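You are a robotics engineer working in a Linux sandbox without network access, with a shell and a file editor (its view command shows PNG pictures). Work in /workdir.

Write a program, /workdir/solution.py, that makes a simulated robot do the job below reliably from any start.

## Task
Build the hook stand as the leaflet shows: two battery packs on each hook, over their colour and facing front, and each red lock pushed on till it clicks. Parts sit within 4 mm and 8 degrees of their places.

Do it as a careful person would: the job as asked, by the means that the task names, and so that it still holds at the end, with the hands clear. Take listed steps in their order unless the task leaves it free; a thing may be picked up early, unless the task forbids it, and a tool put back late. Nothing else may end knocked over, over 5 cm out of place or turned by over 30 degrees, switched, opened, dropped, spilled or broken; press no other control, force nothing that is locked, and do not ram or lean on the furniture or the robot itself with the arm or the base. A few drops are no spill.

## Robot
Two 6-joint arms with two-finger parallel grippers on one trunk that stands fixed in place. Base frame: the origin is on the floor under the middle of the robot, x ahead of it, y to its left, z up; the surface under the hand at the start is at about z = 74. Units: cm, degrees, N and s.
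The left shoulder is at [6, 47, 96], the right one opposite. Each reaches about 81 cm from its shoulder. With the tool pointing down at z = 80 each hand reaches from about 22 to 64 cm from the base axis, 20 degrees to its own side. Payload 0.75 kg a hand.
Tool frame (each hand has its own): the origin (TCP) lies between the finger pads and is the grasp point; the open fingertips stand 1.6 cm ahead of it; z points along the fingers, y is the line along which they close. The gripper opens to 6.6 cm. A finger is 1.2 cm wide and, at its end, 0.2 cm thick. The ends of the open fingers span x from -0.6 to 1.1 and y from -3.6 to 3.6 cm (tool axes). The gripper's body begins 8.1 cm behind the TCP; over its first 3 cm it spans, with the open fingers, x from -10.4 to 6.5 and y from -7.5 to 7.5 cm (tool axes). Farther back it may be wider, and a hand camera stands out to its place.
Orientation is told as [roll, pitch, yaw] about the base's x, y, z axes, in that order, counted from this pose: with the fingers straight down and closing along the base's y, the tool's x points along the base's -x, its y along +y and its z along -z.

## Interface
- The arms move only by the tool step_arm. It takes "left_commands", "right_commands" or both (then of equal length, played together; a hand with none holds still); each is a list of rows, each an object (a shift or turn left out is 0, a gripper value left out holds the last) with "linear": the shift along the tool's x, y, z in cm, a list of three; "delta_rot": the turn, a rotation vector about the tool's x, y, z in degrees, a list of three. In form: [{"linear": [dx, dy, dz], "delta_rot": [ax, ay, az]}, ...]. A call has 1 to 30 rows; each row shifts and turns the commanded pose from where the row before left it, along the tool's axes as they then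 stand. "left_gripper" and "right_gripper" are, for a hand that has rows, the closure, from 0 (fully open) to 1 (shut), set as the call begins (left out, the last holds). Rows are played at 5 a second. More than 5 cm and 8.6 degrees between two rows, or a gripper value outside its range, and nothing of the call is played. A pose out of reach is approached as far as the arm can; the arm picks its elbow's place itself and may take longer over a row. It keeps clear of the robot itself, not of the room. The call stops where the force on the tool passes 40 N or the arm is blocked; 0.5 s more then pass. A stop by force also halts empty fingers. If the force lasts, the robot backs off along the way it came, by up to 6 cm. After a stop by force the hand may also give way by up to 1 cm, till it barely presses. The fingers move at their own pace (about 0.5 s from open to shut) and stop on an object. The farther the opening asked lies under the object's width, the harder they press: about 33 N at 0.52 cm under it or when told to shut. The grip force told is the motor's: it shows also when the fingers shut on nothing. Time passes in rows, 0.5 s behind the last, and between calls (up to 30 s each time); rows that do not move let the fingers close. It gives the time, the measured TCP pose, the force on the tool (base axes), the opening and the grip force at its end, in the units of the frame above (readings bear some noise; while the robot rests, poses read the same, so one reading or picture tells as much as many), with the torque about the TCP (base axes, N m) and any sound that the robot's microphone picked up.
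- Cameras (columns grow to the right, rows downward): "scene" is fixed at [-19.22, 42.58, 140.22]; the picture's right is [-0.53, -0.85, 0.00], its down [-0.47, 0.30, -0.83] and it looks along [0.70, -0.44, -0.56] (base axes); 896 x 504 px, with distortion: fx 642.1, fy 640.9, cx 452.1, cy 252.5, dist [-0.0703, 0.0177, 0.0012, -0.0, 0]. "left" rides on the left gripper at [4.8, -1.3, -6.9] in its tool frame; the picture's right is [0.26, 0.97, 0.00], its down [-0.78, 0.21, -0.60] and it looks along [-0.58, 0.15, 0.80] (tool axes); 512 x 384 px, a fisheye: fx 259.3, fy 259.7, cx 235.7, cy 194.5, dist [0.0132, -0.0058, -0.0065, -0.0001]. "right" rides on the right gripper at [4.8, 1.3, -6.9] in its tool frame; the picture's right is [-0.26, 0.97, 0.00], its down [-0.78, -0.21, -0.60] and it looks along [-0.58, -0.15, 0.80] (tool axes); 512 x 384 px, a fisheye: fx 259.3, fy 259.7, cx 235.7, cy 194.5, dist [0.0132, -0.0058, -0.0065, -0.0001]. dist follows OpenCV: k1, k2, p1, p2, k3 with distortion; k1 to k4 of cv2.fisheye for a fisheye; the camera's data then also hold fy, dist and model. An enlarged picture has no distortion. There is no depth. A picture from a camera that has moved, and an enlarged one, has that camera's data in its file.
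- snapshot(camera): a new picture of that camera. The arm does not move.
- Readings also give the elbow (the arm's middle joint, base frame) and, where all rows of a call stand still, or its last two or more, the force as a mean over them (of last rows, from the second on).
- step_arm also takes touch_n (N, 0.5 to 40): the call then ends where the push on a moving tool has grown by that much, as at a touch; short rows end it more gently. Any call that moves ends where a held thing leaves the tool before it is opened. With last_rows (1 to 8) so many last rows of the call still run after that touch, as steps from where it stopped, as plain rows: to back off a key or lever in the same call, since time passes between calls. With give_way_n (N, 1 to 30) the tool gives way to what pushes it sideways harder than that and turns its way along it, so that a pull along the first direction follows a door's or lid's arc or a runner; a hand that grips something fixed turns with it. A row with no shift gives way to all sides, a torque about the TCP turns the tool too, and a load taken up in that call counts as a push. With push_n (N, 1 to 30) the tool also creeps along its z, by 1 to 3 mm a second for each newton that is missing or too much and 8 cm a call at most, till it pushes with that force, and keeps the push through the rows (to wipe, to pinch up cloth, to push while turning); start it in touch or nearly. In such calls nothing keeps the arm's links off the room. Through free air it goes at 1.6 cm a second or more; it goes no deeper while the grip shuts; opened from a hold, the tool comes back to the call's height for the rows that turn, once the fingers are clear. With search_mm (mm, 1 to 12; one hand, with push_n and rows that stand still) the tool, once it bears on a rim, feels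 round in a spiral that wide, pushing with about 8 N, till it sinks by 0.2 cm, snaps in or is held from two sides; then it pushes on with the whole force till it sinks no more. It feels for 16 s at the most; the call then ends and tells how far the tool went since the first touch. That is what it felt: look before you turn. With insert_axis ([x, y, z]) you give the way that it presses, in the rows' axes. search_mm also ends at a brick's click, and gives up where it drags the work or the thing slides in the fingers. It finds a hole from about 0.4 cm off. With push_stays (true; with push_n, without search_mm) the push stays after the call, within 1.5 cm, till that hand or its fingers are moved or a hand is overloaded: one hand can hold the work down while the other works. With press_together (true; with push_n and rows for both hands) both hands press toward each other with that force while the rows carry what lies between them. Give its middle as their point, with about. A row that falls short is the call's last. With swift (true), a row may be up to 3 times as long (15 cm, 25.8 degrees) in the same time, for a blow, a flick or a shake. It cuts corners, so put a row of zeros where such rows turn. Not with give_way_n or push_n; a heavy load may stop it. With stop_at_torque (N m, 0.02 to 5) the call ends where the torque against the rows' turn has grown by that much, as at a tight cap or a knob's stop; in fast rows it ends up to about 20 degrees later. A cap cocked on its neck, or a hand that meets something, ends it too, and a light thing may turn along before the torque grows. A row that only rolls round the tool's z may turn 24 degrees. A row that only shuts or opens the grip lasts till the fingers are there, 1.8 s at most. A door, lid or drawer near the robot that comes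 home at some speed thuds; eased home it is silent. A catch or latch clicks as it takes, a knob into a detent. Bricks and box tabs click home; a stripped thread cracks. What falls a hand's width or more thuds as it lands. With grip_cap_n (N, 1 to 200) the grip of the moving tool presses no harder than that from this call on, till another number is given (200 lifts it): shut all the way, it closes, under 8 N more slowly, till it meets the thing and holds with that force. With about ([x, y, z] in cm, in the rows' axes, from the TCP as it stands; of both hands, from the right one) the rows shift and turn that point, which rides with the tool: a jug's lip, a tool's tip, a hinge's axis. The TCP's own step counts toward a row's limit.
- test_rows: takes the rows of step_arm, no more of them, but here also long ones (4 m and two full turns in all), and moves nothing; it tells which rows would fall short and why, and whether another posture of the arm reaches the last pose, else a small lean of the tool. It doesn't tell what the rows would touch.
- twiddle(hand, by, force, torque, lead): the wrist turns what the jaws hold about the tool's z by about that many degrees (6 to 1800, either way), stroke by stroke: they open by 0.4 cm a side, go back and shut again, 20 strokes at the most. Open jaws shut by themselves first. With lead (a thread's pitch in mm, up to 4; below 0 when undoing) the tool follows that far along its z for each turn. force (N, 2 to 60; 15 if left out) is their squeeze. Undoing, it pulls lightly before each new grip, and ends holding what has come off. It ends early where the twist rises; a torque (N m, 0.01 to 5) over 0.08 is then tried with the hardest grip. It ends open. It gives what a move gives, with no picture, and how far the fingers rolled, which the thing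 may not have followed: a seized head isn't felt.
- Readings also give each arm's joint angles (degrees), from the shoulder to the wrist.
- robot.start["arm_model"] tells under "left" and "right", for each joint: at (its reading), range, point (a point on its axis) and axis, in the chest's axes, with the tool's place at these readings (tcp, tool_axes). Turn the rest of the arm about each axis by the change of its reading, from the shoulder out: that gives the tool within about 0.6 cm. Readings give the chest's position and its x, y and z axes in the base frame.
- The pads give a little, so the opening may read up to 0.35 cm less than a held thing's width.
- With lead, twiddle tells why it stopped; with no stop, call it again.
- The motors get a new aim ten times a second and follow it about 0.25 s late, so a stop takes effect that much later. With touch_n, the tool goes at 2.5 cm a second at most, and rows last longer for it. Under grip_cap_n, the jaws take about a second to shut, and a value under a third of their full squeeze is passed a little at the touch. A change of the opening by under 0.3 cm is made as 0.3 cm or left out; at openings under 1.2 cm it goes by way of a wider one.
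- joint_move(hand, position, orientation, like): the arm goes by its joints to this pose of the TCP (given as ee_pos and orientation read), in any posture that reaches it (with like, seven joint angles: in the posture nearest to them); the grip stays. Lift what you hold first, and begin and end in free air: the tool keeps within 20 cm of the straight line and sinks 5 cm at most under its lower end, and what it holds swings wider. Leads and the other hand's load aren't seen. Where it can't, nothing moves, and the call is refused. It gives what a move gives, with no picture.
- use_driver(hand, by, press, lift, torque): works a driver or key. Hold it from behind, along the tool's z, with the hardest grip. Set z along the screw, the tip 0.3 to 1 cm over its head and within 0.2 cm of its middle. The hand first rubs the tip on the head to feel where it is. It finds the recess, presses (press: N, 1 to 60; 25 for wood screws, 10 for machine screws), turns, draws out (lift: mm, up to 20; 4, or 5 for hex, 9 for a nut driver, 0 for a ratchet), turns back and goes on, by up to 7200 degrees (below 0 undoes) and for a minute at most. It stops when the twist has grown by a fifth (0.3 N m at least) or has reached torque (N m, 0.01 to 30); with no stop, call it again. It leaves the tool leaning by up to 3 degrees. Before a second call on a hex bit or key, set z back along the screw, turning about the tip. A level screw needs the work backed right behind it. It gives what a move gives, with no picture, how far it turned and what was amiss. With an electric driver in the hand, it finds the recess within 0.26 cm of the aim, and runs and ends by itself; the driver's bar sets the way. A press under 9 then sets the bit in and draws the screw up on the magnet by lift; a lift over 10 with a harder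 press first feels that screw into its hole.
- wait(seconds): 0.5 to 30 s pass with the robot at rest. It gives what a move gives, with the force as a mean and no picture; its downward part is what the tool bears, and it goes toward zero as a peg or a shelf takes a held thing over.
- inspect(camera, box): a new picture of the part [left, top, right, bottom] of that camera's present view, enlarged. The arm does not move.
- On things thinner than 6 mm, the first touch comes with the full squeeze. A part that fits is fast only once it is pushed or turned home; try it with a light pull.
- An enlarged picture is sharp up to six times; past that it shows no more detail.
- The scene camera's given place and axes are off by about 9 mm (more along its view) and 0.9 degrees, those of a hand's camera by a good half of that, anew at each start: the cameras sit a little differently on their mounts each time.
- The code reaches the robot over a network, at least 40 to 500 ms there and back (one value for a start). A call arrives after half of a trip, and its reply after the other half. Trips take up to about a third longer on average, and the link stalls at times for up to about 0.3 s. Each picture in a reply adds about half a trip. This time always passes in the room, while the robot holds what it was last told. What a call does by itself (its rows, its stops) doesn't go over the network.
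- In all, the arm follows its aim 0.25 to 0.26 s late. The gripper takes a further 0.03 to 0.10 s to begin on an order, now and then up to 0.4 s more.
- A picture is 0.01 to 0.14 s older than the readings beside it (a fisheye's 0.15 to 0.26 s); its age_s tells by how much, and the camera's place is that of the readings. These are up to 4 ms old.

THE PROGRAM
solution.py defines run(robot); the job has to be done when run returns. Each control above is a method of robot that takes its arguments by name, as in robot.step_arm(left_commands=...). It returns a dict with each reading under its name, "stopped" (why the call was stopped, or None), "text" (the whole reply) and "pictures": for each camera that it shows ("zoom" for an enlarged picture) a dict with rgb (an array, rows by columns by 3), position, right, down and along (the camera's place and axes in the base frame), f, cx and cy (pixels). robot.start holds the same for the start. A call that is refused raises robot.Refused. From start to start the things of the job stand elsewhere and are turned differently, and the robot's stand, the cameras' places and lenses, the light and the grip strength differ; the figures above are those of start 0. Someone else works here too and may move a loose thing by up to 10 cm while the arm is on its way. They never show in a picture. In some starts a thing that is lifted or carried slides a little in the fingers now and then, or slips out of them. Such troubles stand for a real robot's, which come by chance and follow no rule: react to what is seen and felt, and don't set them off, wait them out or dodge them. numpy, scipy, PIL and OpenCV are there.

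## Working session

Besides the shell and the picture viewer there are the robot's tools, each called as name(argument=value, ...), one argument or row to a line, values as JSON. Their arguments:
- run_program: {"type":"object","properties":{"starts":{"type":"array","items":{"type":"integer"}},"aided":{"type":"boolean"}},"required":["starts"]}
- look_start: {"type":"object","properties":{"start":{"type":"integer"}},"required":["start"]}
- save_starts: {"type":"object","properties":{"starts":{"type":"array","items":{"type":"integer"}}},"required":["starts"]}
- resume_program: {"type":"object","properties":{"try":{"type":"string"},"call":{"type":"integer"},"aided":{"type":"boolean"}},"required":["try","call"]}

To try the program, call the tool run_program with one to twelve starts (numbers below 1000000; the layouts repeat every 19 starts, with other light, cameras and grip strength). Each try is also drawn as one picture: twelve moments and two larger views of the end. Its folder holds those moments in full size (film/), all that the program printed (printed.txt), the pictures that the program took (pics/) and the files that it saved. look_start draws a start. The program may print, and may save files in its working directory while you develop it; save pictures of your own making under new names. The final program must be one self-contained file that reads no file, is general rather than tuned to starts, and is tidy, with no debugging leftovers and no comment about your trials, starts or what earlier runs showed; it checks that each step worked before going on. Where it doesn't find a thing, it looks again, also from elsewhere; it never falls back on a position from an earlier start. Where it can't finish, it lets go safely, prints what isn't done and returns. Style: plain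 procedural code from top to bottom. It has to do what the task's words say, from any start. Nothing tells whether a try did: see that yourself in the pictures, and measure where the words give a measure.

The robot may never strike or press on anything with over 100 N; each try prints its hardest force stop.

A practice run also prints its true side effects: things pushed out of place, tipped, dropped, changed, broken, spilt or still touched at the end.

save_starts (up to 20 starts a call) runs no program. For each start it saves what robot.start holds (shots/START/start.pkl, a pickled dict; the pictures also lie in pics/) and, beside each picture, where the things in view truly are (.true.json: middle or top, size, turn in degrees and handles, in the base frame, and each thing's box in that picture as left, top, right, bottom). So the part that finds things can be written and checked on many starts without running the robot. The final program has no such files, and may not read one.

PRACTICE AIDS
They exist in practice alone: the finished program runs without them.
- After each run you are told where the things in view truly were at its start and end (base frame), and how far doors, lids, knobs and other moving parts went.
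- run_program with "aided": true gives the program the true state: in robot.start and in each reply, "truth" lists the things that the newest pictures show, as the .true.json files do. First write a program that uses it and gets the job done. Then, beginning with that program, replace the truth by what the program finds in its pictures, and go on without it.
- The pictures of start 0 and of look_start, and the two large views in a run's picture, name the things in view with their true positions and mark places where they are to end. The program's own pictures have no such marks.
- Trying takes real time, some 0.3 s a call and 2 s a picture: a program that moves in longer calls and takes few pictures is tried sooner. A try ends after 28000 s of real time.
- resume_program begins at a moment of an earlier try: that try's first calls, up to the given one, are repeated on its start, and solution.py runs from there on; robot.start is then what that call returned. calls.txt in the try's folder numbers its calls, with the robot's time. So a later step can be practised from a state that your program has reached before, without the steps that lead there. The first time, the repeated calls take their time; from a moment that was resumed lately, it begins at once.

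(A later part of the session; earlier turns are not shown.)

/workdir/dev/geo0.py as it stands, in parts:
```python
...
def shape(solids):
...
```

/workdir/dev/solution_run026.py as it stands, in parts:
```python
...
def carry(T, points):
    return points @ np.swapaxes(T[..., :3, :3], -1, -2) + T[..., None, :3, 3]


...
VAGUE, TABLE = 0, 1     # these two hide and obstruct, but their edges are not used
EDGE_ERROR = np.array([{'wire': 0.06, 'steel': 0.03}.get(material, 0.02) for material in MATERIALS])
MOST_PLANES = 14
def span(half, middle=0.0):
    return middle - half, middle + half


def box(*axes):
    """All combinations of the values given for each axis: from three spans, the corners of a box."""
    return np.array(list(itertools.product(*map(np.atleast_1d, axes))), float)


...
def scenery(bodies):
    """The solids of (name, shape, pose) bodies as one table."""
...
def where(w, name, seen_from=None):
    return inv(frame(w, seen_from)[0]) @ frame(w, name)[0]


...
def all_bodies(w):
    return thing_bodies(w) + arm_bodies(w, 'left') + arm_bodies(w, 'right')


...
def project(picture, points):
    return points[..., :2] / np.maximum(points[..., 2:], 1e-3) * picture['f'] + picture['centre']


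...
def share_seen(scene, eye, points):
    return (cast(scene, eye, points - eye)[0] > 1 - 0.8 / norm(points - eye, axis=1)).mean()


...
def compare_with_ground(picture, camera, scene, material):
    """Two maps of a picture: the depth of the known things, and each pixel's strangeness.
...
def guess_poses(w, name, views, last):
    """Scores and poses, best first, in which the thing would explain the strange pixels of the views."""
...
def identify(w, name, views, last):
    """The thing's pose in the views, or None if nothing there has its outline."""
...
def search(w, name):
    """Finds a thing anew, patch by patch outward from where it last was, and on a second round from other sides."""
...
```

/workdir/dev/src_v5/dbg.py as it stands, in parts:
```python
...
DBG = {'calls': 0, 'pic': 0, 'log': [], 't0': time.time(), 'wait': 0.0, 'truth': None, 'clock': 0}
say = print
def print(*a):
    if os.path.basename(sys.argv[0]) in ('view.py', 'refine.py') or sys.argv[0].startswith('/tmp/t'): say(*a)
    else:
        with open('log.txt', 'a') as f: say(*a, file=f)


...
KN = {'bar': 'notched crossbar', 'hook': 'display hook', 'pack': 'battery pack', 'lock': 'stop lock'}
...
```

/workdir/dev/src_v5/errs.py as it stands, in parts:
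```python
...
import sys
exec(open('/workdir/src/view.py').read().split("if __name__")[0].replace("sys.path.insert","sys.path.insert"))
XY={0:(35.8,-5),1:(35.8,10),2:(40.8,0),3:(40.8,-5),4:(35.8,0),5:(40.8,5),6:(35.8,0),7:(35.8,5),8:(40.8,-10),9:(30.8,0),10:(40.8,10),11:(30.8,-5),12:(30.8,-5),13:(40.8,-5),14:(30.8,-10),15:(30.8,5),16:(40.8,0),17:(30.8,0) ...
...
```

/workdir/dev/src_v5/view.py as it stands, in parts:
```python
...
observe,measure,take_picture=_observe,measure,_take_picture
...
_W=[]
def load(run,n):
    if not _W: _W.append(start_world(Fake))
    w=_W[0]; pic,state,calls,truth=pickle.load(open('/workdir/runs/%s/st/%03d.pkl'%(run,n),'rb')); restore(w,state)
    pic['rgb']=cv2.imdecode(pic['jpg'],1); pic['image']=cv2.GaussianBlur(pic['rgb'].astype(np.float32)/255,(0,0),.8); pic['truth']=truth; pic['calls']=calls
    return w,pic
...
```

```bash
cd /workdir/runs; for s in 2 14 16 6 15 8; do echo "== $s"; grep -E "^(DROP|SETBACK|found)" 027_start$s/log.txt | sed -E 's/ +/ /g; s/ [0-9]+s cpu[0-9]+//; s/\[ /[/g' | grep -v "SETBACK dropped" | cut -c1-170 | awk '{k=$1 $2 $3 $4 $5 $6; if(k!=p2 || $1=="DROP") print; p2=p1; p1=k}'; done
```

```text
== 2
found crossbar on kit at [41.43 0.16 76.31] x [-1. -0. -0.2] z [-0.2 0. 1. ] ('err', array([0.63, 0.16, 0.01]), -90.0, 0) [c34 p14]
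DROP hook 2 [5.3 -25.43 18.76] axis [0.94 -0.29 -0.19] [c172 p80]
found hook 2 on right at [46.15 -11.08 83.06] x [0.3 -0.1 -0.9] z [0.7 0.7 0.2] ('err', array([0.25, 0.22, -0.04]), -50.0, 20) [c186 p88]
DROP hook 3 [1.11 -20.47 18.34] axis [-0.46 0.78 -0.43] [c272 p131]
SETBACK the hook 3 is nowhere to be seen [c426 p219] [3.68, 1.71]
DROP lock 1 [-14.46 -25.39 5.85] axis [0.88 -0.47 -0.1 ] [c443 p226]
found lock 1 on kit at [46.38 -24.79 75.77] x [0.8 -0.5 0.1] z [0.5 0.8 -0.4] ('err', array([0.48, 0.31, 0.07]), -118.0, 90) [c457 p233]
DROP lock 2 [-22.78 -15.35 8.78] axis [-0.25 -0.65 -0.72] [c557 p274]
found lock 2 on kit at [37.06 -13.93 75.89] x [-0. -0. -1.] z [0.1 1. -0. ] ('err', array([0.36, 0.27, 0.09]), 139.0, 180) [c577 p285]
SETBACK the lock 2 does not go onto the hook 2 [c624 p313] [1.68, 1.71]
found lock 2 on left at [46.3 12.6 83.82] x [-0.7 -0.5 0.4] z [-0.7 0.4 -0.6] ('err', array([0.1 , 0.4 , 0.02]), 63.0, 117) [c637 p322]
== 14
found crossbar on kit at [31.11 -9.7 76.17] x [-1. -0. -0.] z [-0. 0. 1.] ('err', array([0.31, 0.3 , -0.13]), -90.0, 0) [c34 p14]
DROP hook 2 [-0.25 -23.56 16.94] axis [1. 0.08 0.05] [c152 p71]
SETBACK the hook 2 is nowhere to be seen [c316 p171] [6.58, 1.69]
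DROP hook 3 [7.42 -17.47 25.43] axis [0.99 -0.01 0.11] [c334 p178]
SETBACK the hook 3 is nowhere to be seen [c506 p280] [6.58, 1.69]
DROP lock 1 [-7.27 -7.14 14.58] axis [0.99 -0.1 0.14] [c523 p287]
found lock 1 on kit at [52.94 -17.67 76.45] x [1. -0.2 -0.1] z [-0.1 -0.9 0.4] ('err', array([-0.06, 0.23, 0.05]), -99.0, 90) [c537 p294]
SETBACK no hand can get at the lock 1 [c537 p294] [6.58, 1.69]
== 16
found crossbar on kit at [41.47 0.05 76.23] x [1. 0. 0.] z [-0. -0. 1.] ('err', array([0.67, 0.05, -0.07]), -90.0, 0) [c34 p14]
DROP hook 2 [4.4 -4.14 27.08] axis [0.84 0.53 -0.07] [c171 p80]
found hook 2 on right at [46.22 -12.88 84.54] x [-0.2 0. -1. ] z [-0.2 -1. -0. ] ('err', array([0.42, -0.18, -0.16]), 172.0, 12) [c185 p88]
DROP hook 3 [-1.19 -16.6 24.75] axis [-0.23 -0.44 -0.87] [c258 p122]
found hook 3 on kit at [49.8 -18.17 75.44] x [0.9 -0.5 0.1] z [0.5 0.9 0. ] ('err', array([0.2 , -0.27, -0.16]), 154.0, 97) [c271 p128]
DROP lock 1 [-22.81 -14.79 4.17] axis [0.69 -0.52 -0.5 ] [c336 p160]
found lock 1 on kit at [38.77 -14.84 75.23] x [0.7 -0.7 -0. ] z [0.6 0.6 -0.5] ('err', array([0.27, -0.04, -0.47]), -132.0, 90) [c350 p167]
DROP lock 2 [-22.26 -8.52 5.98] axis [-1. 0.03 -0.02] [c452 p208]
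found lock 2 on kit at [38.25 -5.22 75.61] x [-1. -0.2 0. ] z [0.2 -0.9 0.3] ('err', array([0.25, -0.22, -0.09]), -77.0, 90) [c466 p215]
DROP lock 3 [-11.07 -9.51 13.04] axis [1. -0.01 0.03] [c548 p247]
SETBACK the lock 3 is nowhere to be seen [c680 p326] [1.69, 1.69]
== 6
found crossbar on kit at [32.18 -12.1 76.22] x [1. -0.2 0. ] z [-0. 0. 1.] ('err', array([0.48, -0. , -0.08]), 81.0, 0) [c34 p14]
DROP hook 2 [9.13 -11.67 27.16] axis [0.97 -0.13 0.18] [c193 p89]
found hook 2 on kit at [71.68 -7.99 78.25] x [-0.6 -0.4 -0.7] z [0.6 0.3 -0.7] ('err', array([0.38, -0.59, 0.15]), -55.0, 51) [c284 p141]
SETBACK no hand can get at the hook 2 [c284 p141] [4.34, 1.71]
SETBACK the hook 2 is nowhere to be seen [c545 p301] [4.34, 1.71]
DROP hook 3 [-6.72 -20.64 25.23] axis [0.83 -0.33 -0.44] [c562 p308]
found hook 3 on kit at [44.51 -15.97 76.03] x [0.7 -0.7 0.1] z [0.7 0.7 0.3] ('err', array([0.21, -0.37, -0.07]), -149.0, 95) [c584 p320]
DROP lock 1 [-24.47 -12.6 11.57] axis [-0.85 -0.5 0.14] [c651 p352]
SETBACK the lock 1 is nowhere to be seen [c816 p449] [4.34, 1.71]
DROP lock 3 [-11.39 -28.28 6.04] axis [1. -0.02 0.02] [c833 p456]
found lock 3 on kit at [44.73 -28.42 75.65] x [1. -0. -0.] z [0. 0.3 -1. ] ('err', array([0.13, -0.32, -0.05]), -91.0, 90) [c847 p463]
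== 15
found crossbar on kit at [31.05 4.63 76.33] x [-1. -0. -0.] z [-0. -0. 1.] ('err', array([0.25, -0.37, 0.03]), -90.0, 0) [c34 p14]
DROP hook 2 [8.82 -15.66 24.67] axis [0.93 -0.04 0.36] [c148 p71]
SETBACK the hook 2 is nowhere to be seen [c286 p151] [4.35, 1.7]
DROP hook 3 [9.96 -17.14 23.25] axis [0.98 -0.11 0.17] [c304 p158]
SETBACK the hook 3 is nowhere to be seen [c438 p234] [4.35, 1.7]
DROP lock 1 [-23.96 -11.13 7.16] axis [-0.95 -0.29 0.15] [c455 p241]
found lock 1 on kit at [22.41 -8.34 75.3 ] x [-0.2 -0.9 0.4] z [-0.8 0.4 0.4] ('err', array([0.11, -0.54, 0.3 ]), 177.0, 0) [c469 p248]
SETBACK the lock 1 is not where it was thought to be [c474 p250] [3.55, 1.7]
SETBACK the lock 1 does not go onto the hook 1 [c556 p294] [1.65, 5.08]
found lock 1 on left at [36.03 -7.18 83.82] x [-0.7 0.5 0.6] z [0.8 0.5 0.5] ('err', array([0.13, -0.18, 0.12]), 39.0, 127) [c569 p303]
== 8
found crossbar on kit at [33.43 -18.71 74.7 ] x [-0.2 0. 1. ] z [-1. 0.2 -0.2] ('err', array([-0.07, -0.21, -0.1 ]), -101.0, 100) [c34 p14]
DROP hook 2 [-0.39 -6.92 22.62] axis [-0.36 -0.16 -0.92] [c160 p71]
found hook 2 on kit at [75.18 -25.29 82.74] x [-0.3 0.9 0.4] z [0.2 -0.4 0.9] ('err', array([7.78, -10.69, 3.04]), -9.0, 25) [c200 p95]
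SETBACK the hook 2 is not where it was thought to be [c204 p97] [6.57, 2.1]
DROP hook 3 [2.43 -15.69 23.34] axis [1. 0. 0.09] [c371 p181]
found hook 3 on kit at [69.39 -26.78 75.31] x [-0.9 -0.3 0.3] z [-0.3 0.1 -0.9] ('err', array([-0.11, -1.08, 0.11]), -74.0, 109) [c391 p191]
SETBACK the right hand missed the hook 3 [c403 p196] [3.72, 4.07]
SETBACK no hand can get at the hook 3 [c485 p246] [3.72, 4.07]
DROP lock 1 [-8.02 3.97 23.82] axis [0.99 -0.11 0.11] [c606 p302]
found lock 1 on kit at [72.04 9.79 75.01] x [0.9 -0.5 0. ] z [0.4 0.8 -0.5] ('err', array([0.34, -1.21, 0.11]), -119.0, 90) [c621 p309]
SETBACK no hand can get at the lock 1 [c621 p309] [3.7, 1.7]
DROP lock 2 [-8.5 -15.35 12.09] axis [0.99 0.07 0.11] [c698 p358]
found lock 2 on kit at [53.72 -25.44 76.43] x [1. 0. 0.] z [-0. 0.9 0.3] ('err', array([-0.38, -0.84, 0.03]), -87.0, 90) [c712 p365]
DROP lock 3 [-10.4 -20.09 9.87] axis [1. -0.02 0.09] [c795 p397]
found lock 3 on kit at [50.72 -30.44 75.7 ] x [1. -0. -0.] z [0. 0.9 -0.3] ('err', array([-0.48, -0.84, -0. ]), -92.0, 90) [c810 p404]
```

```bash
cd /workdir
cat src/view.py | cut -c1-200; ls runs/027_start2 | head -30 | tr '\n' ' '; nproc
```

```text
"""view.py run pic... : overlays of the model (before the fit: cyan, after: magenta)"""
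import sys; sys.path.insert(0,'/workdir/dev')
from lg import sheet
for f in ('a_base','b_vision','c_motion','d_job','e_steps','f_fit','g_search','h_run','dbg'): exec(open('/workdir/src/%s.py'%f).read())
observe,measure,take_picture=_observe,measure,_take_picture
class Fake:
    start=pickle.load(open('/workdir/shots/0/start.pkl','rb'))
_W=[]
def load(run,n):
    if not _W: _W.append(start_world(Fake))
    w=_W[0]; pic,state,calls,truth=pickle.load(open('/workdir/runs/%s/st/%03d.pkl'%(run,n),'rb')); restore(w,state)
    pic['rgb']=cv2.imdecode(pic['jpg'],1); pic['image']=cv2.GaussianBlur(pic['rgb'].astype(np.float32)/255,(0,0),.8); pic['truth']=truth; pic['calls']=calls
    return w,pic
def overlay(w,pic,im,col,z=1):
    B=thing_bodies(w)+arm_bodies(w,'left')+arm_bodies(w,'right'); sc=scenery(B); cam=where(w,pic['camera'])
    for b in thing_bodies(w):
        o=outline(pic,cam,sc,b,7/z)
        if o:
            for p in np.round((project(pic,o[0])+.5)*z-.5).astype(int): cv2.circle(im,tuple(map(int,p)),1,col,-1)
def picture_of(run,n,mode='fit',z=1):
    w,pic=load(run,n); im=np.ascontiguousarray(cv2.resize((255*(pic['rgb']/255.)**.65).astype(np.uint8),None,fx=z,fy=z,interpolation=cv2.INTER_CUBIC))
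    if mode in('both','pre'): overlay(w,pic,im,(0,255,255),z)
    if mode in('both','fit'): observe(w,[pic]); print(n,'; '.join(DBG['log'])); DBG['log'].clear(); overlay(w,pic,im,(255,0,255),z)
    return im
if __name__=='__main__':
    run,mode,scale,cols=sys.argv[1],sys.argv[2],float(sys.argv[3]),int(sys.argv[4]); N=list(map(int,sys.argv[5:]))
    sheet([picture_of(run,n,mode,max(scale,1)) for n in N],'/tmp/a.png',cols,min(scale,1),labels=N)
def hit(w,pic,node,px,axis,val):
    M=where(w,pic['camera'],node); d=M[:3,:3]@np.r_[(np.array(px,float)-pic['centre'])/pic['f'],1]; o=M[:3,3]
    return (o+d*(val-o[axis])/d[axis]).round(2)
def scatter(series,xr,yr,title='',S=(260,220)):
    im=np.full((S[1],S[0],3),255,np.uint8); f=lambda x,y:(int((x-xr[0])/(xr[1]-xr[0])*(S[0]-10)+5),int((yr[1]-y)/(yr[1]-yr[0])*(S[1]-10)+5))
    for v in np.linspace(*yr,9): cv2.line(im,f(xr[0],v),f(xr[1],v),(150,150,150) if abs(v)<1e-9 else (225,225,225))
    cv2.line(im,f(0,yr[0]),f(0,yr[1]),(150,150,150))
    for x,y,c in series: cv2.circle(im,f(np.clip(x,*xr),np.clip(y,*yr)),2,c,-1)
    cv2.putText(im,title,(6,16),0,.45,(0,0,0)); return im
calls.txt ck_0028.pkl ck_0099.pkl ck_0153.pkl ck_0175.pkl ck_0254.pkl ck_0275.pkl ck_0426.pkl ck_0446.pkl ck_0540.pkl ck_0560.pkl ck_0624.pkl ck_0722.pkl events.pkl film film.png fits.txt log.txt pics plays.pkl printed.txt solution.py st start.pkl 2
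```

```bash
cat > /tmp/t40.py <<'E'
import sys
src=open('/workdir/src/view.py').read().split("if __name__")[0]; exec(src)
CASES={'a':('027_start2','hook 3',132,175,(71.5,-19.5,75.1)),'b':('027_start14','hook 2',72,122,(47.9,-28.0,75.9)),'c':('027_start14','hook 3',179,230,(55.2,-25.6,75.8)),
'd':('027_start15','hook 2',72,112,(61.8,-3.2,75.1)),'e':('027_start15','hook 3',159,200,(56.3,-3.4,76.3)),'f':('027_start16','lock 3',248,288,(49.8,-9.5,76.4))}
if __name__=='__main__':
  rows=[]
  for c in sys.argv[1]:
    run,name,a,b,P=CASES[c]; P=np.array(P); found=[]
    for n in range(a,b):
        w,pic=load(run,n); cam=where(w,pic['camera']); X=carry(inv(cam),P[None]); at=project(pic,X)[0]
        if X[0,2]<0 or (at<20).any() or (at>np.array(pic['image'].shape[1::-1])-20).any(): continue
        sc=scenery(all_bodies(w)); seen=share_seen(sc,cam[:3,3],P+box(span(2),span(2),1.0))
        if seen>0.4: found.append((pic['f']/X[0,2]*seen,n,at,pic['camera']))
    print(c,[(n,cam[0],int(s)) for s,n,_,cam in found])
    pick=sorted([f for f in found if f[3][0]=='s'],key=lambda f:-f[0])[:1]+sorted([f for f in found if f[3][0]!='s'],key=lambda f:-f[0])[:2]
    ims=[]
    for s,n,at,_ in pick:
        w,pic=load(run,n); observe(w,[pic]); cam=where(w,pic['camera']); st=compare_with_ground(pic,cam,scenery(all_bodies(w)),w['nodes'][name]['shape']['material'][0])['strange']
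        r=8*pic['f']/norm(P-cam[:3,3]); M=np.array([[125/r,0,125-at[0]*125/r],[0,125/r,125-at[1]*125/r]])
        im=cv2.warpAffine((255*(pic['rgb']/255.)**.7).astype(np.uint8),M,(250,250)); cv2.putText(im,'%s%d'%(c,n),(3,14),0,.5,(255,255,0))
        ims+=[im,np.dstack([cv2.warpAffine((127+127*st).astype(np.uint8),M,(250,250))]*3)]
    ims+=[np.zeros((250,250,3),np.uint8)]*(6-len(ims)); rows.append(np.hstack(ims))
  cv2.imwrite('/tmp/a.png',np.vstack(rows)[...,::-1])
E
cd /tmp; OMP_NUM_THREADS=1 python /tmp/t40.py abcdef 2>&1 | cut -c1-260
```

```text
a [(132, 's', 13), (134, 's', 11), (135, 'r', 8), (136, 's', 27), (140, 's', 11), (141, 'r', 9), (142, 's', 28), (144, 's', 14), (145, 'l', 5), (148, 's', 11), (150, 's', 26), (152, 's', 11), (163, 'r', 2), (164, 's', 22)]
b [(72, 's', 8), (73, 's', 10), (74, 's', 9), (75, 'r', 9), (78, 's', 9), (79, 'r', 8), (82, 's', 8), (84, 's', 8), (88, 's', 9), (94, 's', 9), (98, 's', 7)]
c [(179, 's', 8), (180, 's', 10), (181, 's', 8), (182, 'r', 6), (185, 's', 9), (186, 'r', 5), (191, 's', 8), (195, 's', 9), (227, 's', 8), (228, 'r', 4)]
d [(72, 's', 11), (73, 's', 14), (74, 's', 11), (75, 'r', 6), (76, 's', 25), (77, 'l', 23), (78, 's', 11), (80, 's', 24), (81, 'l', 20), (82, 's', 11), (83, 'l', 9), (84, 's', 26), (85, 'l', 28), (94, 's', 11), (96, 's', 18), (97, 'l', 28), (98, 's', 12), (100
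e [(159, 's', 11), (160, 's', 15), (161, 's', 11), (163, 's', 12), (165, 's', 8), (166, 'r', 8), (167, 's', 26), (168, 'r', 14), (169, 's', 12), (170, 'l', 4), (171, 's', 26), (181, 's', 11), (183, 's', 24), (184, 'r', 28), (185, 's', 12), (187, 's', 26), (199
f [(251, 's', 12), (252, 'r', 10), (253, 's', 13), (255, 's', 13), (256, 'r', 16), (261, 's', 5), (262, 'r', 7), (264, 'r', 47), (265, 's', 11), (266, 'r', 6), (279, 's', 5)]
```

View /tmp/a.png

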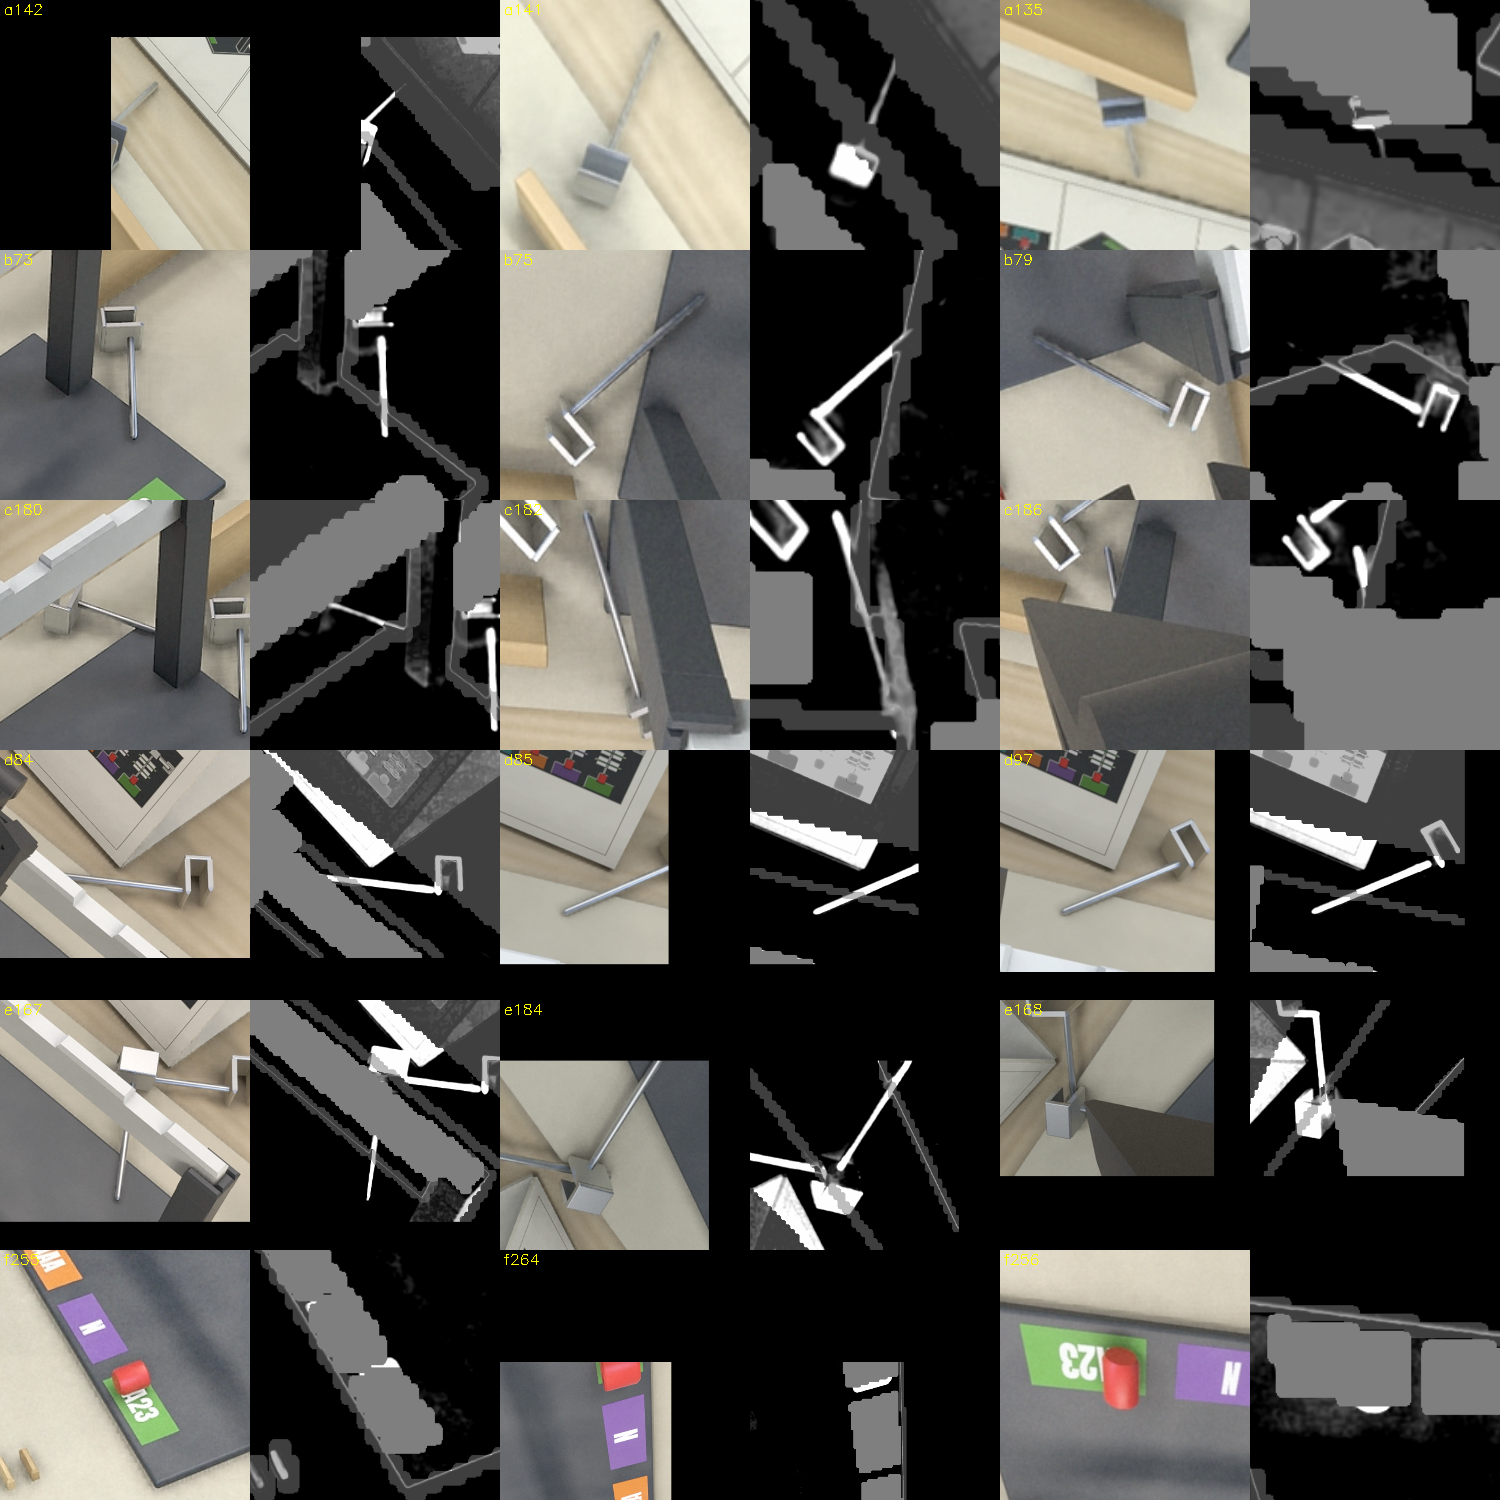

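```bash
cd /workdir; cat > /tmp/t41.py <<'E'
# offline benchmark of the search: for each drop, the recorded groups of views that show the true place
import sys,re,glob
src=open('/workdir/src/view.py').read().split("if __name__")[0]; exec(src)
def cases():
    out=[]
    for run in sorted(glob.glob('/workdir/runs/027_start*')+glob.glob('/workdir/runs/028_start*')):
        L=open(run+'/log.txt').read().split('\n'); run=os.path.basename(run)
        for i,l in enumerate(L):
            if l.startswith('DROP'):
                name=re.match(r'DROP (.*?) \[',l)[1]; a=int(re.search(r' p(\d+)',l)[1])+1
                e=next(m for m in L[i+1:] if m.startswith('found') or 'nowhere' in m); b=int(re.search(r' p(\d+)',e)[1])
                if ' on right' in e or ' on left' in e: continue
                tr=pickle.load(open('/workdir/runs/%s/st/%03d.pkl'%(run,b),'rb'))[3]
                out.append((run,name,a,b,e.startswith('found')))
    return out
def truth_of(run,name,a,b):
    old=pickle.load(open('/workdir/runs/%s/st/%03d.pkl'%(run,a-1),'rb'))[3]; kn=KN[name.split()[-2]]
    olds=[t['centre'] for n in range(max(a-30,1),a) for t in pickle.load(open('/workdir/runs/%s/st/%03d.pkl'%(run,n),'rb'))[3] or [] if t['name']==kn]
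    for n in range(min(b,a+25),a-1,-1):
        for t in pickle.load(open('/workdir/runs/%s/st/%03d.pkl'%(run,n),'rb'))[3] or []:
            if t['name']==kn and 70<t['centre'][2]<82 and norm(np.array(olds)-t['centre'],axis=1).min()>0.5: return np.array(t['centre']),t
    return None,None
def views_of(run,name,ns):
    pics=[load(run,n)[1] for n in ns]; w=_W[0]; observe(w,pics); DBG['log'].clear()
    bodies,material=all_bodies(w),w['nodes'][name]['shape']['material'][0]
    return w,[(dict(p,**compare_with_ground(p,where(w,p['camera']),scenery(bodies),material)),where(w,p['camera']),bodies) for p in pics]
def groups(run,a,b):
    g=[]
    for n in range(a,b+1):
        c=pickle.load(open('/workdir/runs/%s/st/%03d.pkl'%(run,n),'rb'))[0]['camera']
        if c[0]=='s' or not g: g.append([n])
        else: g[-1].append(n)
    return [x for x in g if len(x)>1]
def mid(w,name,T):
    P=w['nodes'][name]['shape']['points']; return carry(T,((P.min(0)+P.max(0))/2)[None])[...,0,:]
def shows(run,ns,P):
    s=[]
    for n in ns:
        w,pic=load(run,n); cam=where(w,pic['camera']); Q=P+box(span(2),span(2),0.8); X=carry(inv(cam),Q); at=project(pic,X)
        inside=((at>0)&(at<pic['image'].shape[1::-1])).all(1)&(X[:,2]>0)
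        s.append(inside.mean()*share_seen(scenery(all_bodies(w)),cam[:3,3],Q))
    return s
if __name__=='__main__':
    if not os.path.exists('/tmp/cases.pkl'):
        C=[]
        for run,name,a,b,ok in cases():
            P,t=truth_of(run,name,a,b)
            if P is None: continue
            G=[g for g in groups(run,a,min(b,a+40)) if sum(shows(run,g,P))>=0.75][:3]
            C.append((run,name,P,t,G,ok))
        pickle.dump(C,open('/tmp/cases.pkl','wb'))
    C=pickle.load(open('/tmp/cases.pkl','rb')); tot=np.zeros(3); t0=time.time()
    for k,(run,name,P,t,G,ok) in enumerate(C):
        if sys.argv[1] not in name or k%int(sys.argv[3])!=int(sys.argv[2]): continue
        o=[]
        for g in G:
            w,V=views_of(run,name,g); last=where(w,name); sc,po=guess_poses(w,name,V,last); d=norm(mid(w,name,po)-P,axis=1)
            T=identify(w,name,V,po[0]); e=None if T is None else norm(mid(w,name,T)-P)
            tot+=[1,d[0]<4 and sc[0]>0.22,e is not None and e<1.5]
            o.append('p%d g%.2f/%.1f id %s'%(g[0],sc[0],d[0],'-' if e is None else '%.1f'%e))
        say(k,run[9:],name,'ok' if ok else 'LOST',' | '.join(o))
    say(tot,'%.0fs'%(time.time()-t0))
E
cd /tmp; export OMP_NUM_THREADS=1; rm -f /tmp/cases.pkl; python /tmp/t41.py zzz 0 1; (python /tmp/t41.py hook 0 2 > /tmp/o0 2>&1 &  python /tmp/t41.py hook 1 2 > /tmp/o1 2>&1; wait); cat /tmp/o0 /tmp/o1 | sort -n
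```

```text
[0. 0. 0.] 0s
   identify hook 2 0.0 0.51 0.0 0.51 [ 30.22 -15.43   0.16 -31.72  -5.01   3.12]
   identify hook 2 0.1 0.53 0.3 0.58 [-91.66 -39.38 147.33   2.98  -8.61  23.05]
   identify hook 2 0.2 0.57 0.2 0.58 [  1.26 -11.22  17.11   4.38 -58.19   4.11]
   identify hook 2 0.2 0.58 0.4 0.63 [ 49.4   37.03  96.67 -17.35 -18.75   6.32]
   identify hook 2 0.3 0.61 0.8 0.69 [ -7.7  -12.34  81.6   12.36   1.5    1.84]
   identify hook 2 0.7 0.72 1.1 0.80 [ 11.61  92.15 139.77  -5.44  -5.64   1.85]
   identify hook 2 1.5 0.71 1.6 0.73 [ 10.35  -3.66 170.83  -6.21  -7.32   3.1 ]
   identify hook 2 1.7 0.77 2.0 0.79 [ 95.25   0.42  21.82 -10.93  -6.11   1.71]
   identify hook 2 2.5 0.86 2.5 0.86 [ 92.15   2.13  20.73 -11.01  -6.26   2.16]
   identify hook 3 0.1 0.52 0.2 0.53 [ 77.01 -38.08 -88.07   9.84  -5.88   1.1 ]
   identify hook 3 0.2 0.55 0.4 0.63 [-26.8  110.08  46.4   -0.68 -14.25  20.5 ]
   identify hook 3 1.2 0.64 1.8 0.70 [-72.19 -62.38  54.11  12.22 -28.37   0.43]
   identify hook 3 2.1 0.80 2.1 0.81 [-79.    14.43 -26.85  -7.37 -19.07   1.74]
   identify hook 3 2.5 0.79 2.5 0.79 [-89.01  16.81 -26.34  -7.22 -18.91   1.26]
   identify hook 3 2.6 0.89 2.7 0.89 [-74.31 -65.56  52.14  12.23 -28.42   0.51]
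   identify hook 3 3.5 0.83 3.5 0.83 [-68.89  23.86 -41.16  -8.12 -17.81   1.89]
0 1 hook 2 ok p83 g0.87/60.1 id - | p87 g0.22/0.5 id 0.3 | p89 g0.44/0.6 id 0.4
[17.  5.  3.] 45s
[21.  4.  3.] 54s
1 1 hook 3 ok p134 g0.97/0.6 id 0.3 | p136 g1.24/0.7 id -
5 14 hook 2 LOST p74 g0.54/43.9 id - | p78 g1.25/43.4 id - | p82 g0.25/30.2 id -
6 14 hook 3 LOST p181 g0.59/46.5 id - | p185 g0.59/46.2 id - | p191 g0.73/56.5 id -
8 15 hook 2 LOST p74 g0.94/5.8 id - | p76 g1.12/5.7 id - | p78 g0.45/4.5 id -
9 15 hook 3 LOST p161 g1.25/9.6 id - | p165 g1.05/9.4 id - | p167 g1.26/10.6 id -
11 16 hook 3 ok p125 g0.76/0.3 id 0.5 | p127 g0.83/0.6 id 0.4
15 18 hook 2 ok p95 g0.55/1.6 id - | p97 g0.60/7.0 id -
16 18 hook 3 ok p142 g0.37/31.1 id - | p148 g0.18/6.5 id - | p150 g0.35/3.8 id -
20 2 hook 3 LOST p134 g1.57/15.0 id - | p136 g1.32/15.2 id - | p140 g1.51/15.2 id -
23 6 hook 2 ok p92 g0.75/35.1 id - | p96 g0.78/38.2 id -
24 6 hook 3 ok p311 g0.78/21.5 id - | p315 g0.67/17.5 id - | p319 g0.96/0.4 id 0.4
26 8 hook 2 ok p74 g0.53/22.5 id - | p80 g0.58/7.6 id - | p88 g0.59/11.4 id -
27 8 hook 3 ok p184 g0.48/25.2 id - | p186 g0.32/25.1 id - | p188 g0.43/49.1 id -
```

```bash
cat > /tmp/t42.py <<'E'
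import sys
exec(open('/tmp/t41.py').read().split("if __name__=='__main__':\n    if not")[0])
ims=[]
for arg in sys.argv[1:]:
    run,name,n=arg.split(':'); n=int(n); run=run if '_' in run else '027_start'+run
    w,V=views_of(run,name,[n,n+1]); sc,po=guess_poses(w,name,V,where(w,name))
    for p,cam,B in V:
        g=(p['rgb']*.55).astype(np.float32); s=p['strange']
        g[...,0]+=s.clip(0)*200; g[...,2]+=(np.abs(s)<.02)*70
        g=np.ascontiguousarray(g.clip(0,255).astype(np.uint8))
        for q in project(p,carry(inv(cam)@po[0],w['nodes'][name]['shape']['points'][::3])): cv2.circle(g,(int(np.clip(q[0],-9,2000)),int(np.clip(q[1],-9,2000))),1,(0,255,0),-1)
        g=cv2.resize(g,None,fx=300/g.shape[0],fy=300/g.shape[0],interpolation=cv2.INTER_AREA); cv2.putText(g,arg,(3,14),0,.5,(255,255,0)); ims.append(g)
rows=[np.hstack(ims[k:k+4]) for k in range(0,len(ims),4)]; W=max(r.shape[1] for r in rows)
cv2.imwrite('/tmp/a.png',np.vstack([np.pad(r,((0,0),(0,W-r.shape[1]),(0,0))) for r in rows])[...,::-1])
E
cd /tmp; OMP_NUM_THREADS=1 python /tmp/t42.py "14:hook 2:74" "14:hook 2:78" "2:hook 3:134" "6:hook 3:311" "1:hook 2:83" "18:hook 3:142" "8:hook 3:184" "8:hook 2:74"
```

```text
(no output)
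```

View /tmp/a.png

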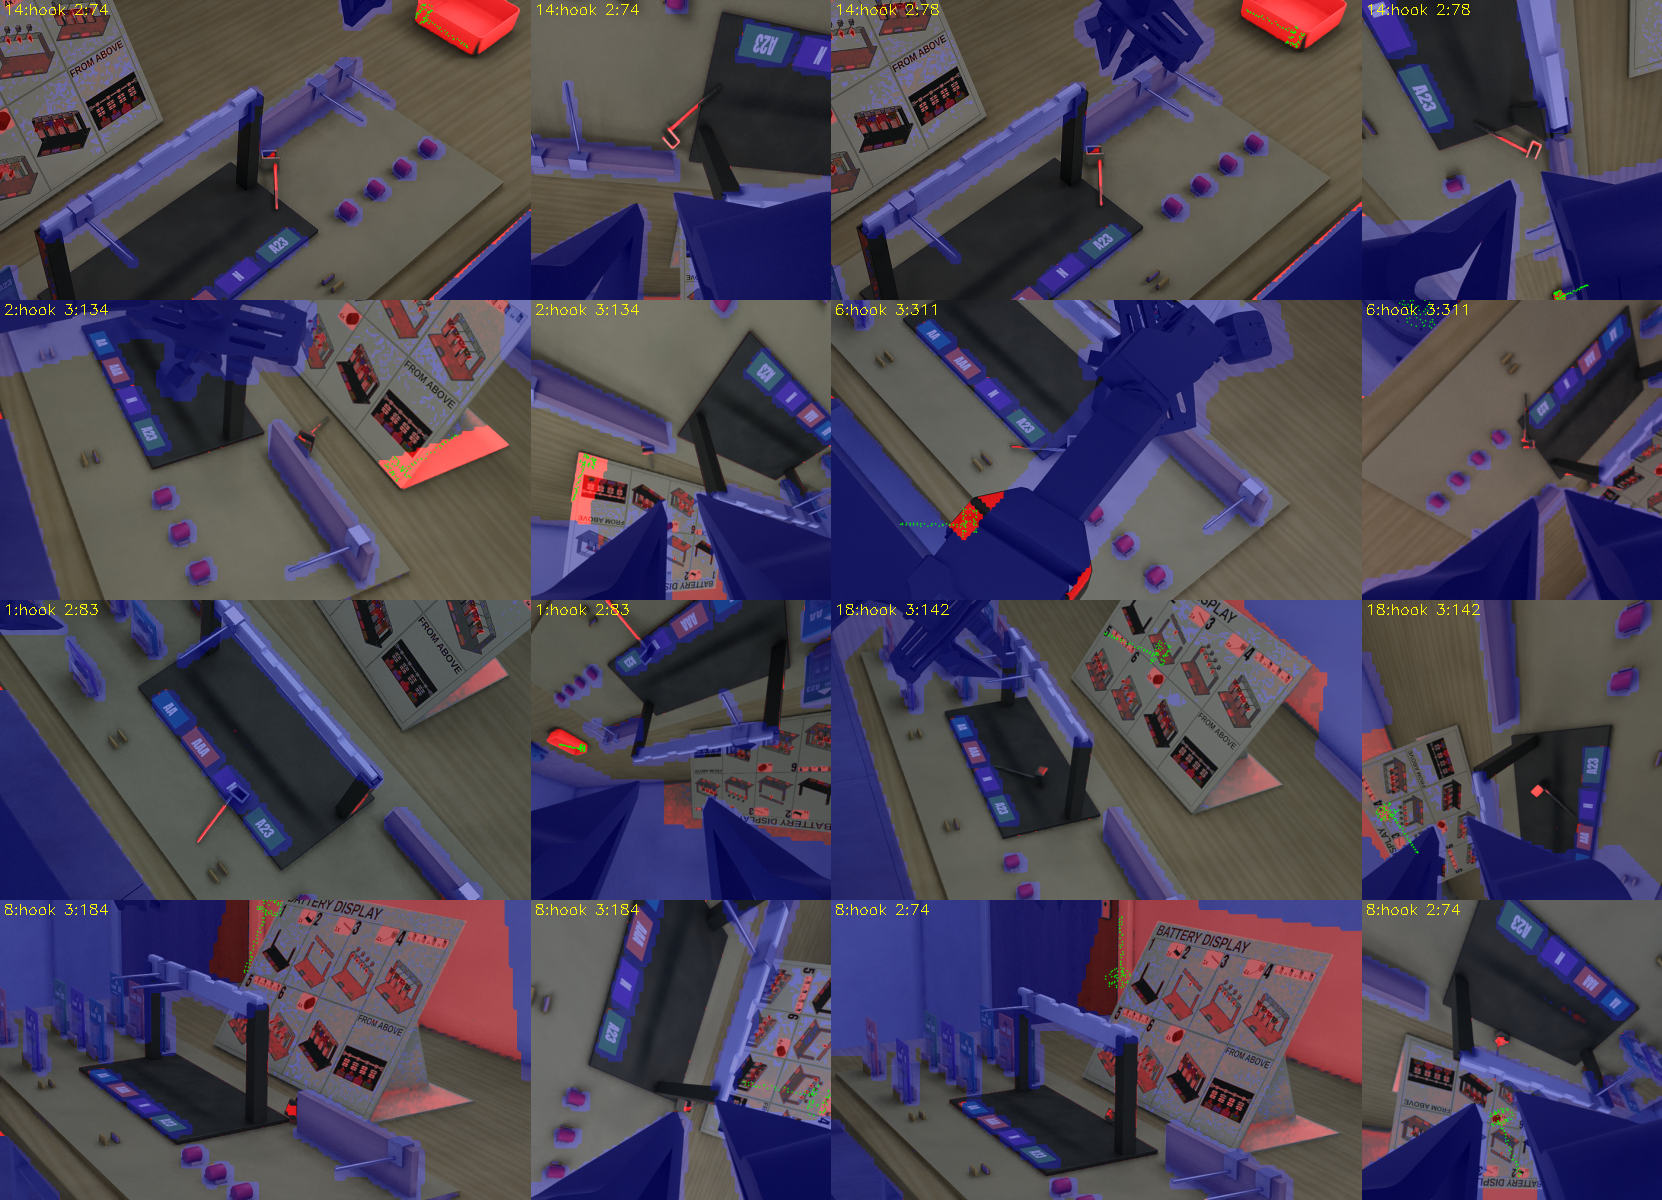

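```bash
cd /workdir/src; cat /tmp/p1.py; grep -n "#D" g_search.py h_run.py f_fit.py e_steps.py c_motion.py | cut -c1-150
```

```text
import re
def sub(f, old, new, n=1):
    s=open(f).read(); assert s.count(old)>=1, (f, old[:60]); assert n==0 or s.count(old)==n, (f, s.count(old), old[:60]); open(f,'w').write(s.replace(old,new))
def func(f, name, new):
    s=open(f).read(); m=re.search(r'^def %s\(.*?(?=^\S|\Z)'%name, s[s.index('def %s('%name):].replace('def %s('%name,'def %s('%name,1), re.S|re.M) if False else None
    i=s.index('def %s('%name); m=re.search(r'\n\n\n(?=\S)', s[i:]); j=i+m.start()+1 if m else len(s)
    open(f,'w').write(s[:i]+new.strip('\n')+'\n'+s[j:] if new else s[:i]+s[j+2:])
g_search.py:180:    print('   identify', name, '%.1f %.2f' % found[:2], '%.1f %.2f' % (merit, support), twist(inv(where(w, 'kit')) @ T))  #D
g_search.py:184:    if 'pack' in name: print('   votes %.2f alike %.2f' % (front_votes(name, T, views), alike))  #D
g_search.py:204:        print('   still mounted?', name, {n: round(support.get(n, -1), 2) for n in [name] + children}, '%.2f' % distance_from_home(w, 
g_search.py:246:        print('   patch', k, len(views), '%.2f' % score[0], twist(inv(where(w, 'kit')) @ poses[0]), len(candidates), stamp())  #D
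h_run.py:82:        print('review', ' '.join('%s %.2f %.2f;' % (name, support.get(name, -1), distance_from_home(w, name)) for name in names))  #D
h_run.py:99:                checkpoint(w, name)  #D
h_run.py:107:            print('SETBACK', setback, stamp(), [w['nodes'][h]['width'] for h in SIDE]); checkpoint(w, 'setback %s' % name)  #D
h_run.py:129:    robot = Spy(robot)  #D
h_run.py:133:        checkpoint(w, 'survey')  #D
h_run.py:140:    say(open('log.txt').readlines()[-1], stamp())  #D
f_fit.py:130:    print('front votes', [round(float(front_votes(name, where(w, name), [v])), 2) for v in views], stamp())  #D
f_fit.py:156:        print('entered', misses(w, name, base, way[inside], keys).ravel())  #D
f_fit.py:173:        print('placed', twist(inv(STEPS[name][1]) @ where(w, name, base)))  #D
f_fit.py:223:    print('tamped', name, twist(inv(STEPS[name][1]) @ where(w, name, STEPS[name][0])))  #D
f_fit.py:265:    print('final', twist(inv(STEPS[name][1]) @ where(w, name, base)), '%.2f' % support)  #D
e_steps.py:203:    print('bear down', name, best[1], '%.1f' % best[0], carry(best[2][0], np.array([(0.35, 0, 1.6)]))[0].round(0), best[2][0][:3, 2].ro
c_motion.py:98:        print('   push', hand[0], force, np.array(DBG['last'].get(hand + '_mean force', 0)), moved, steer)  #D
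```

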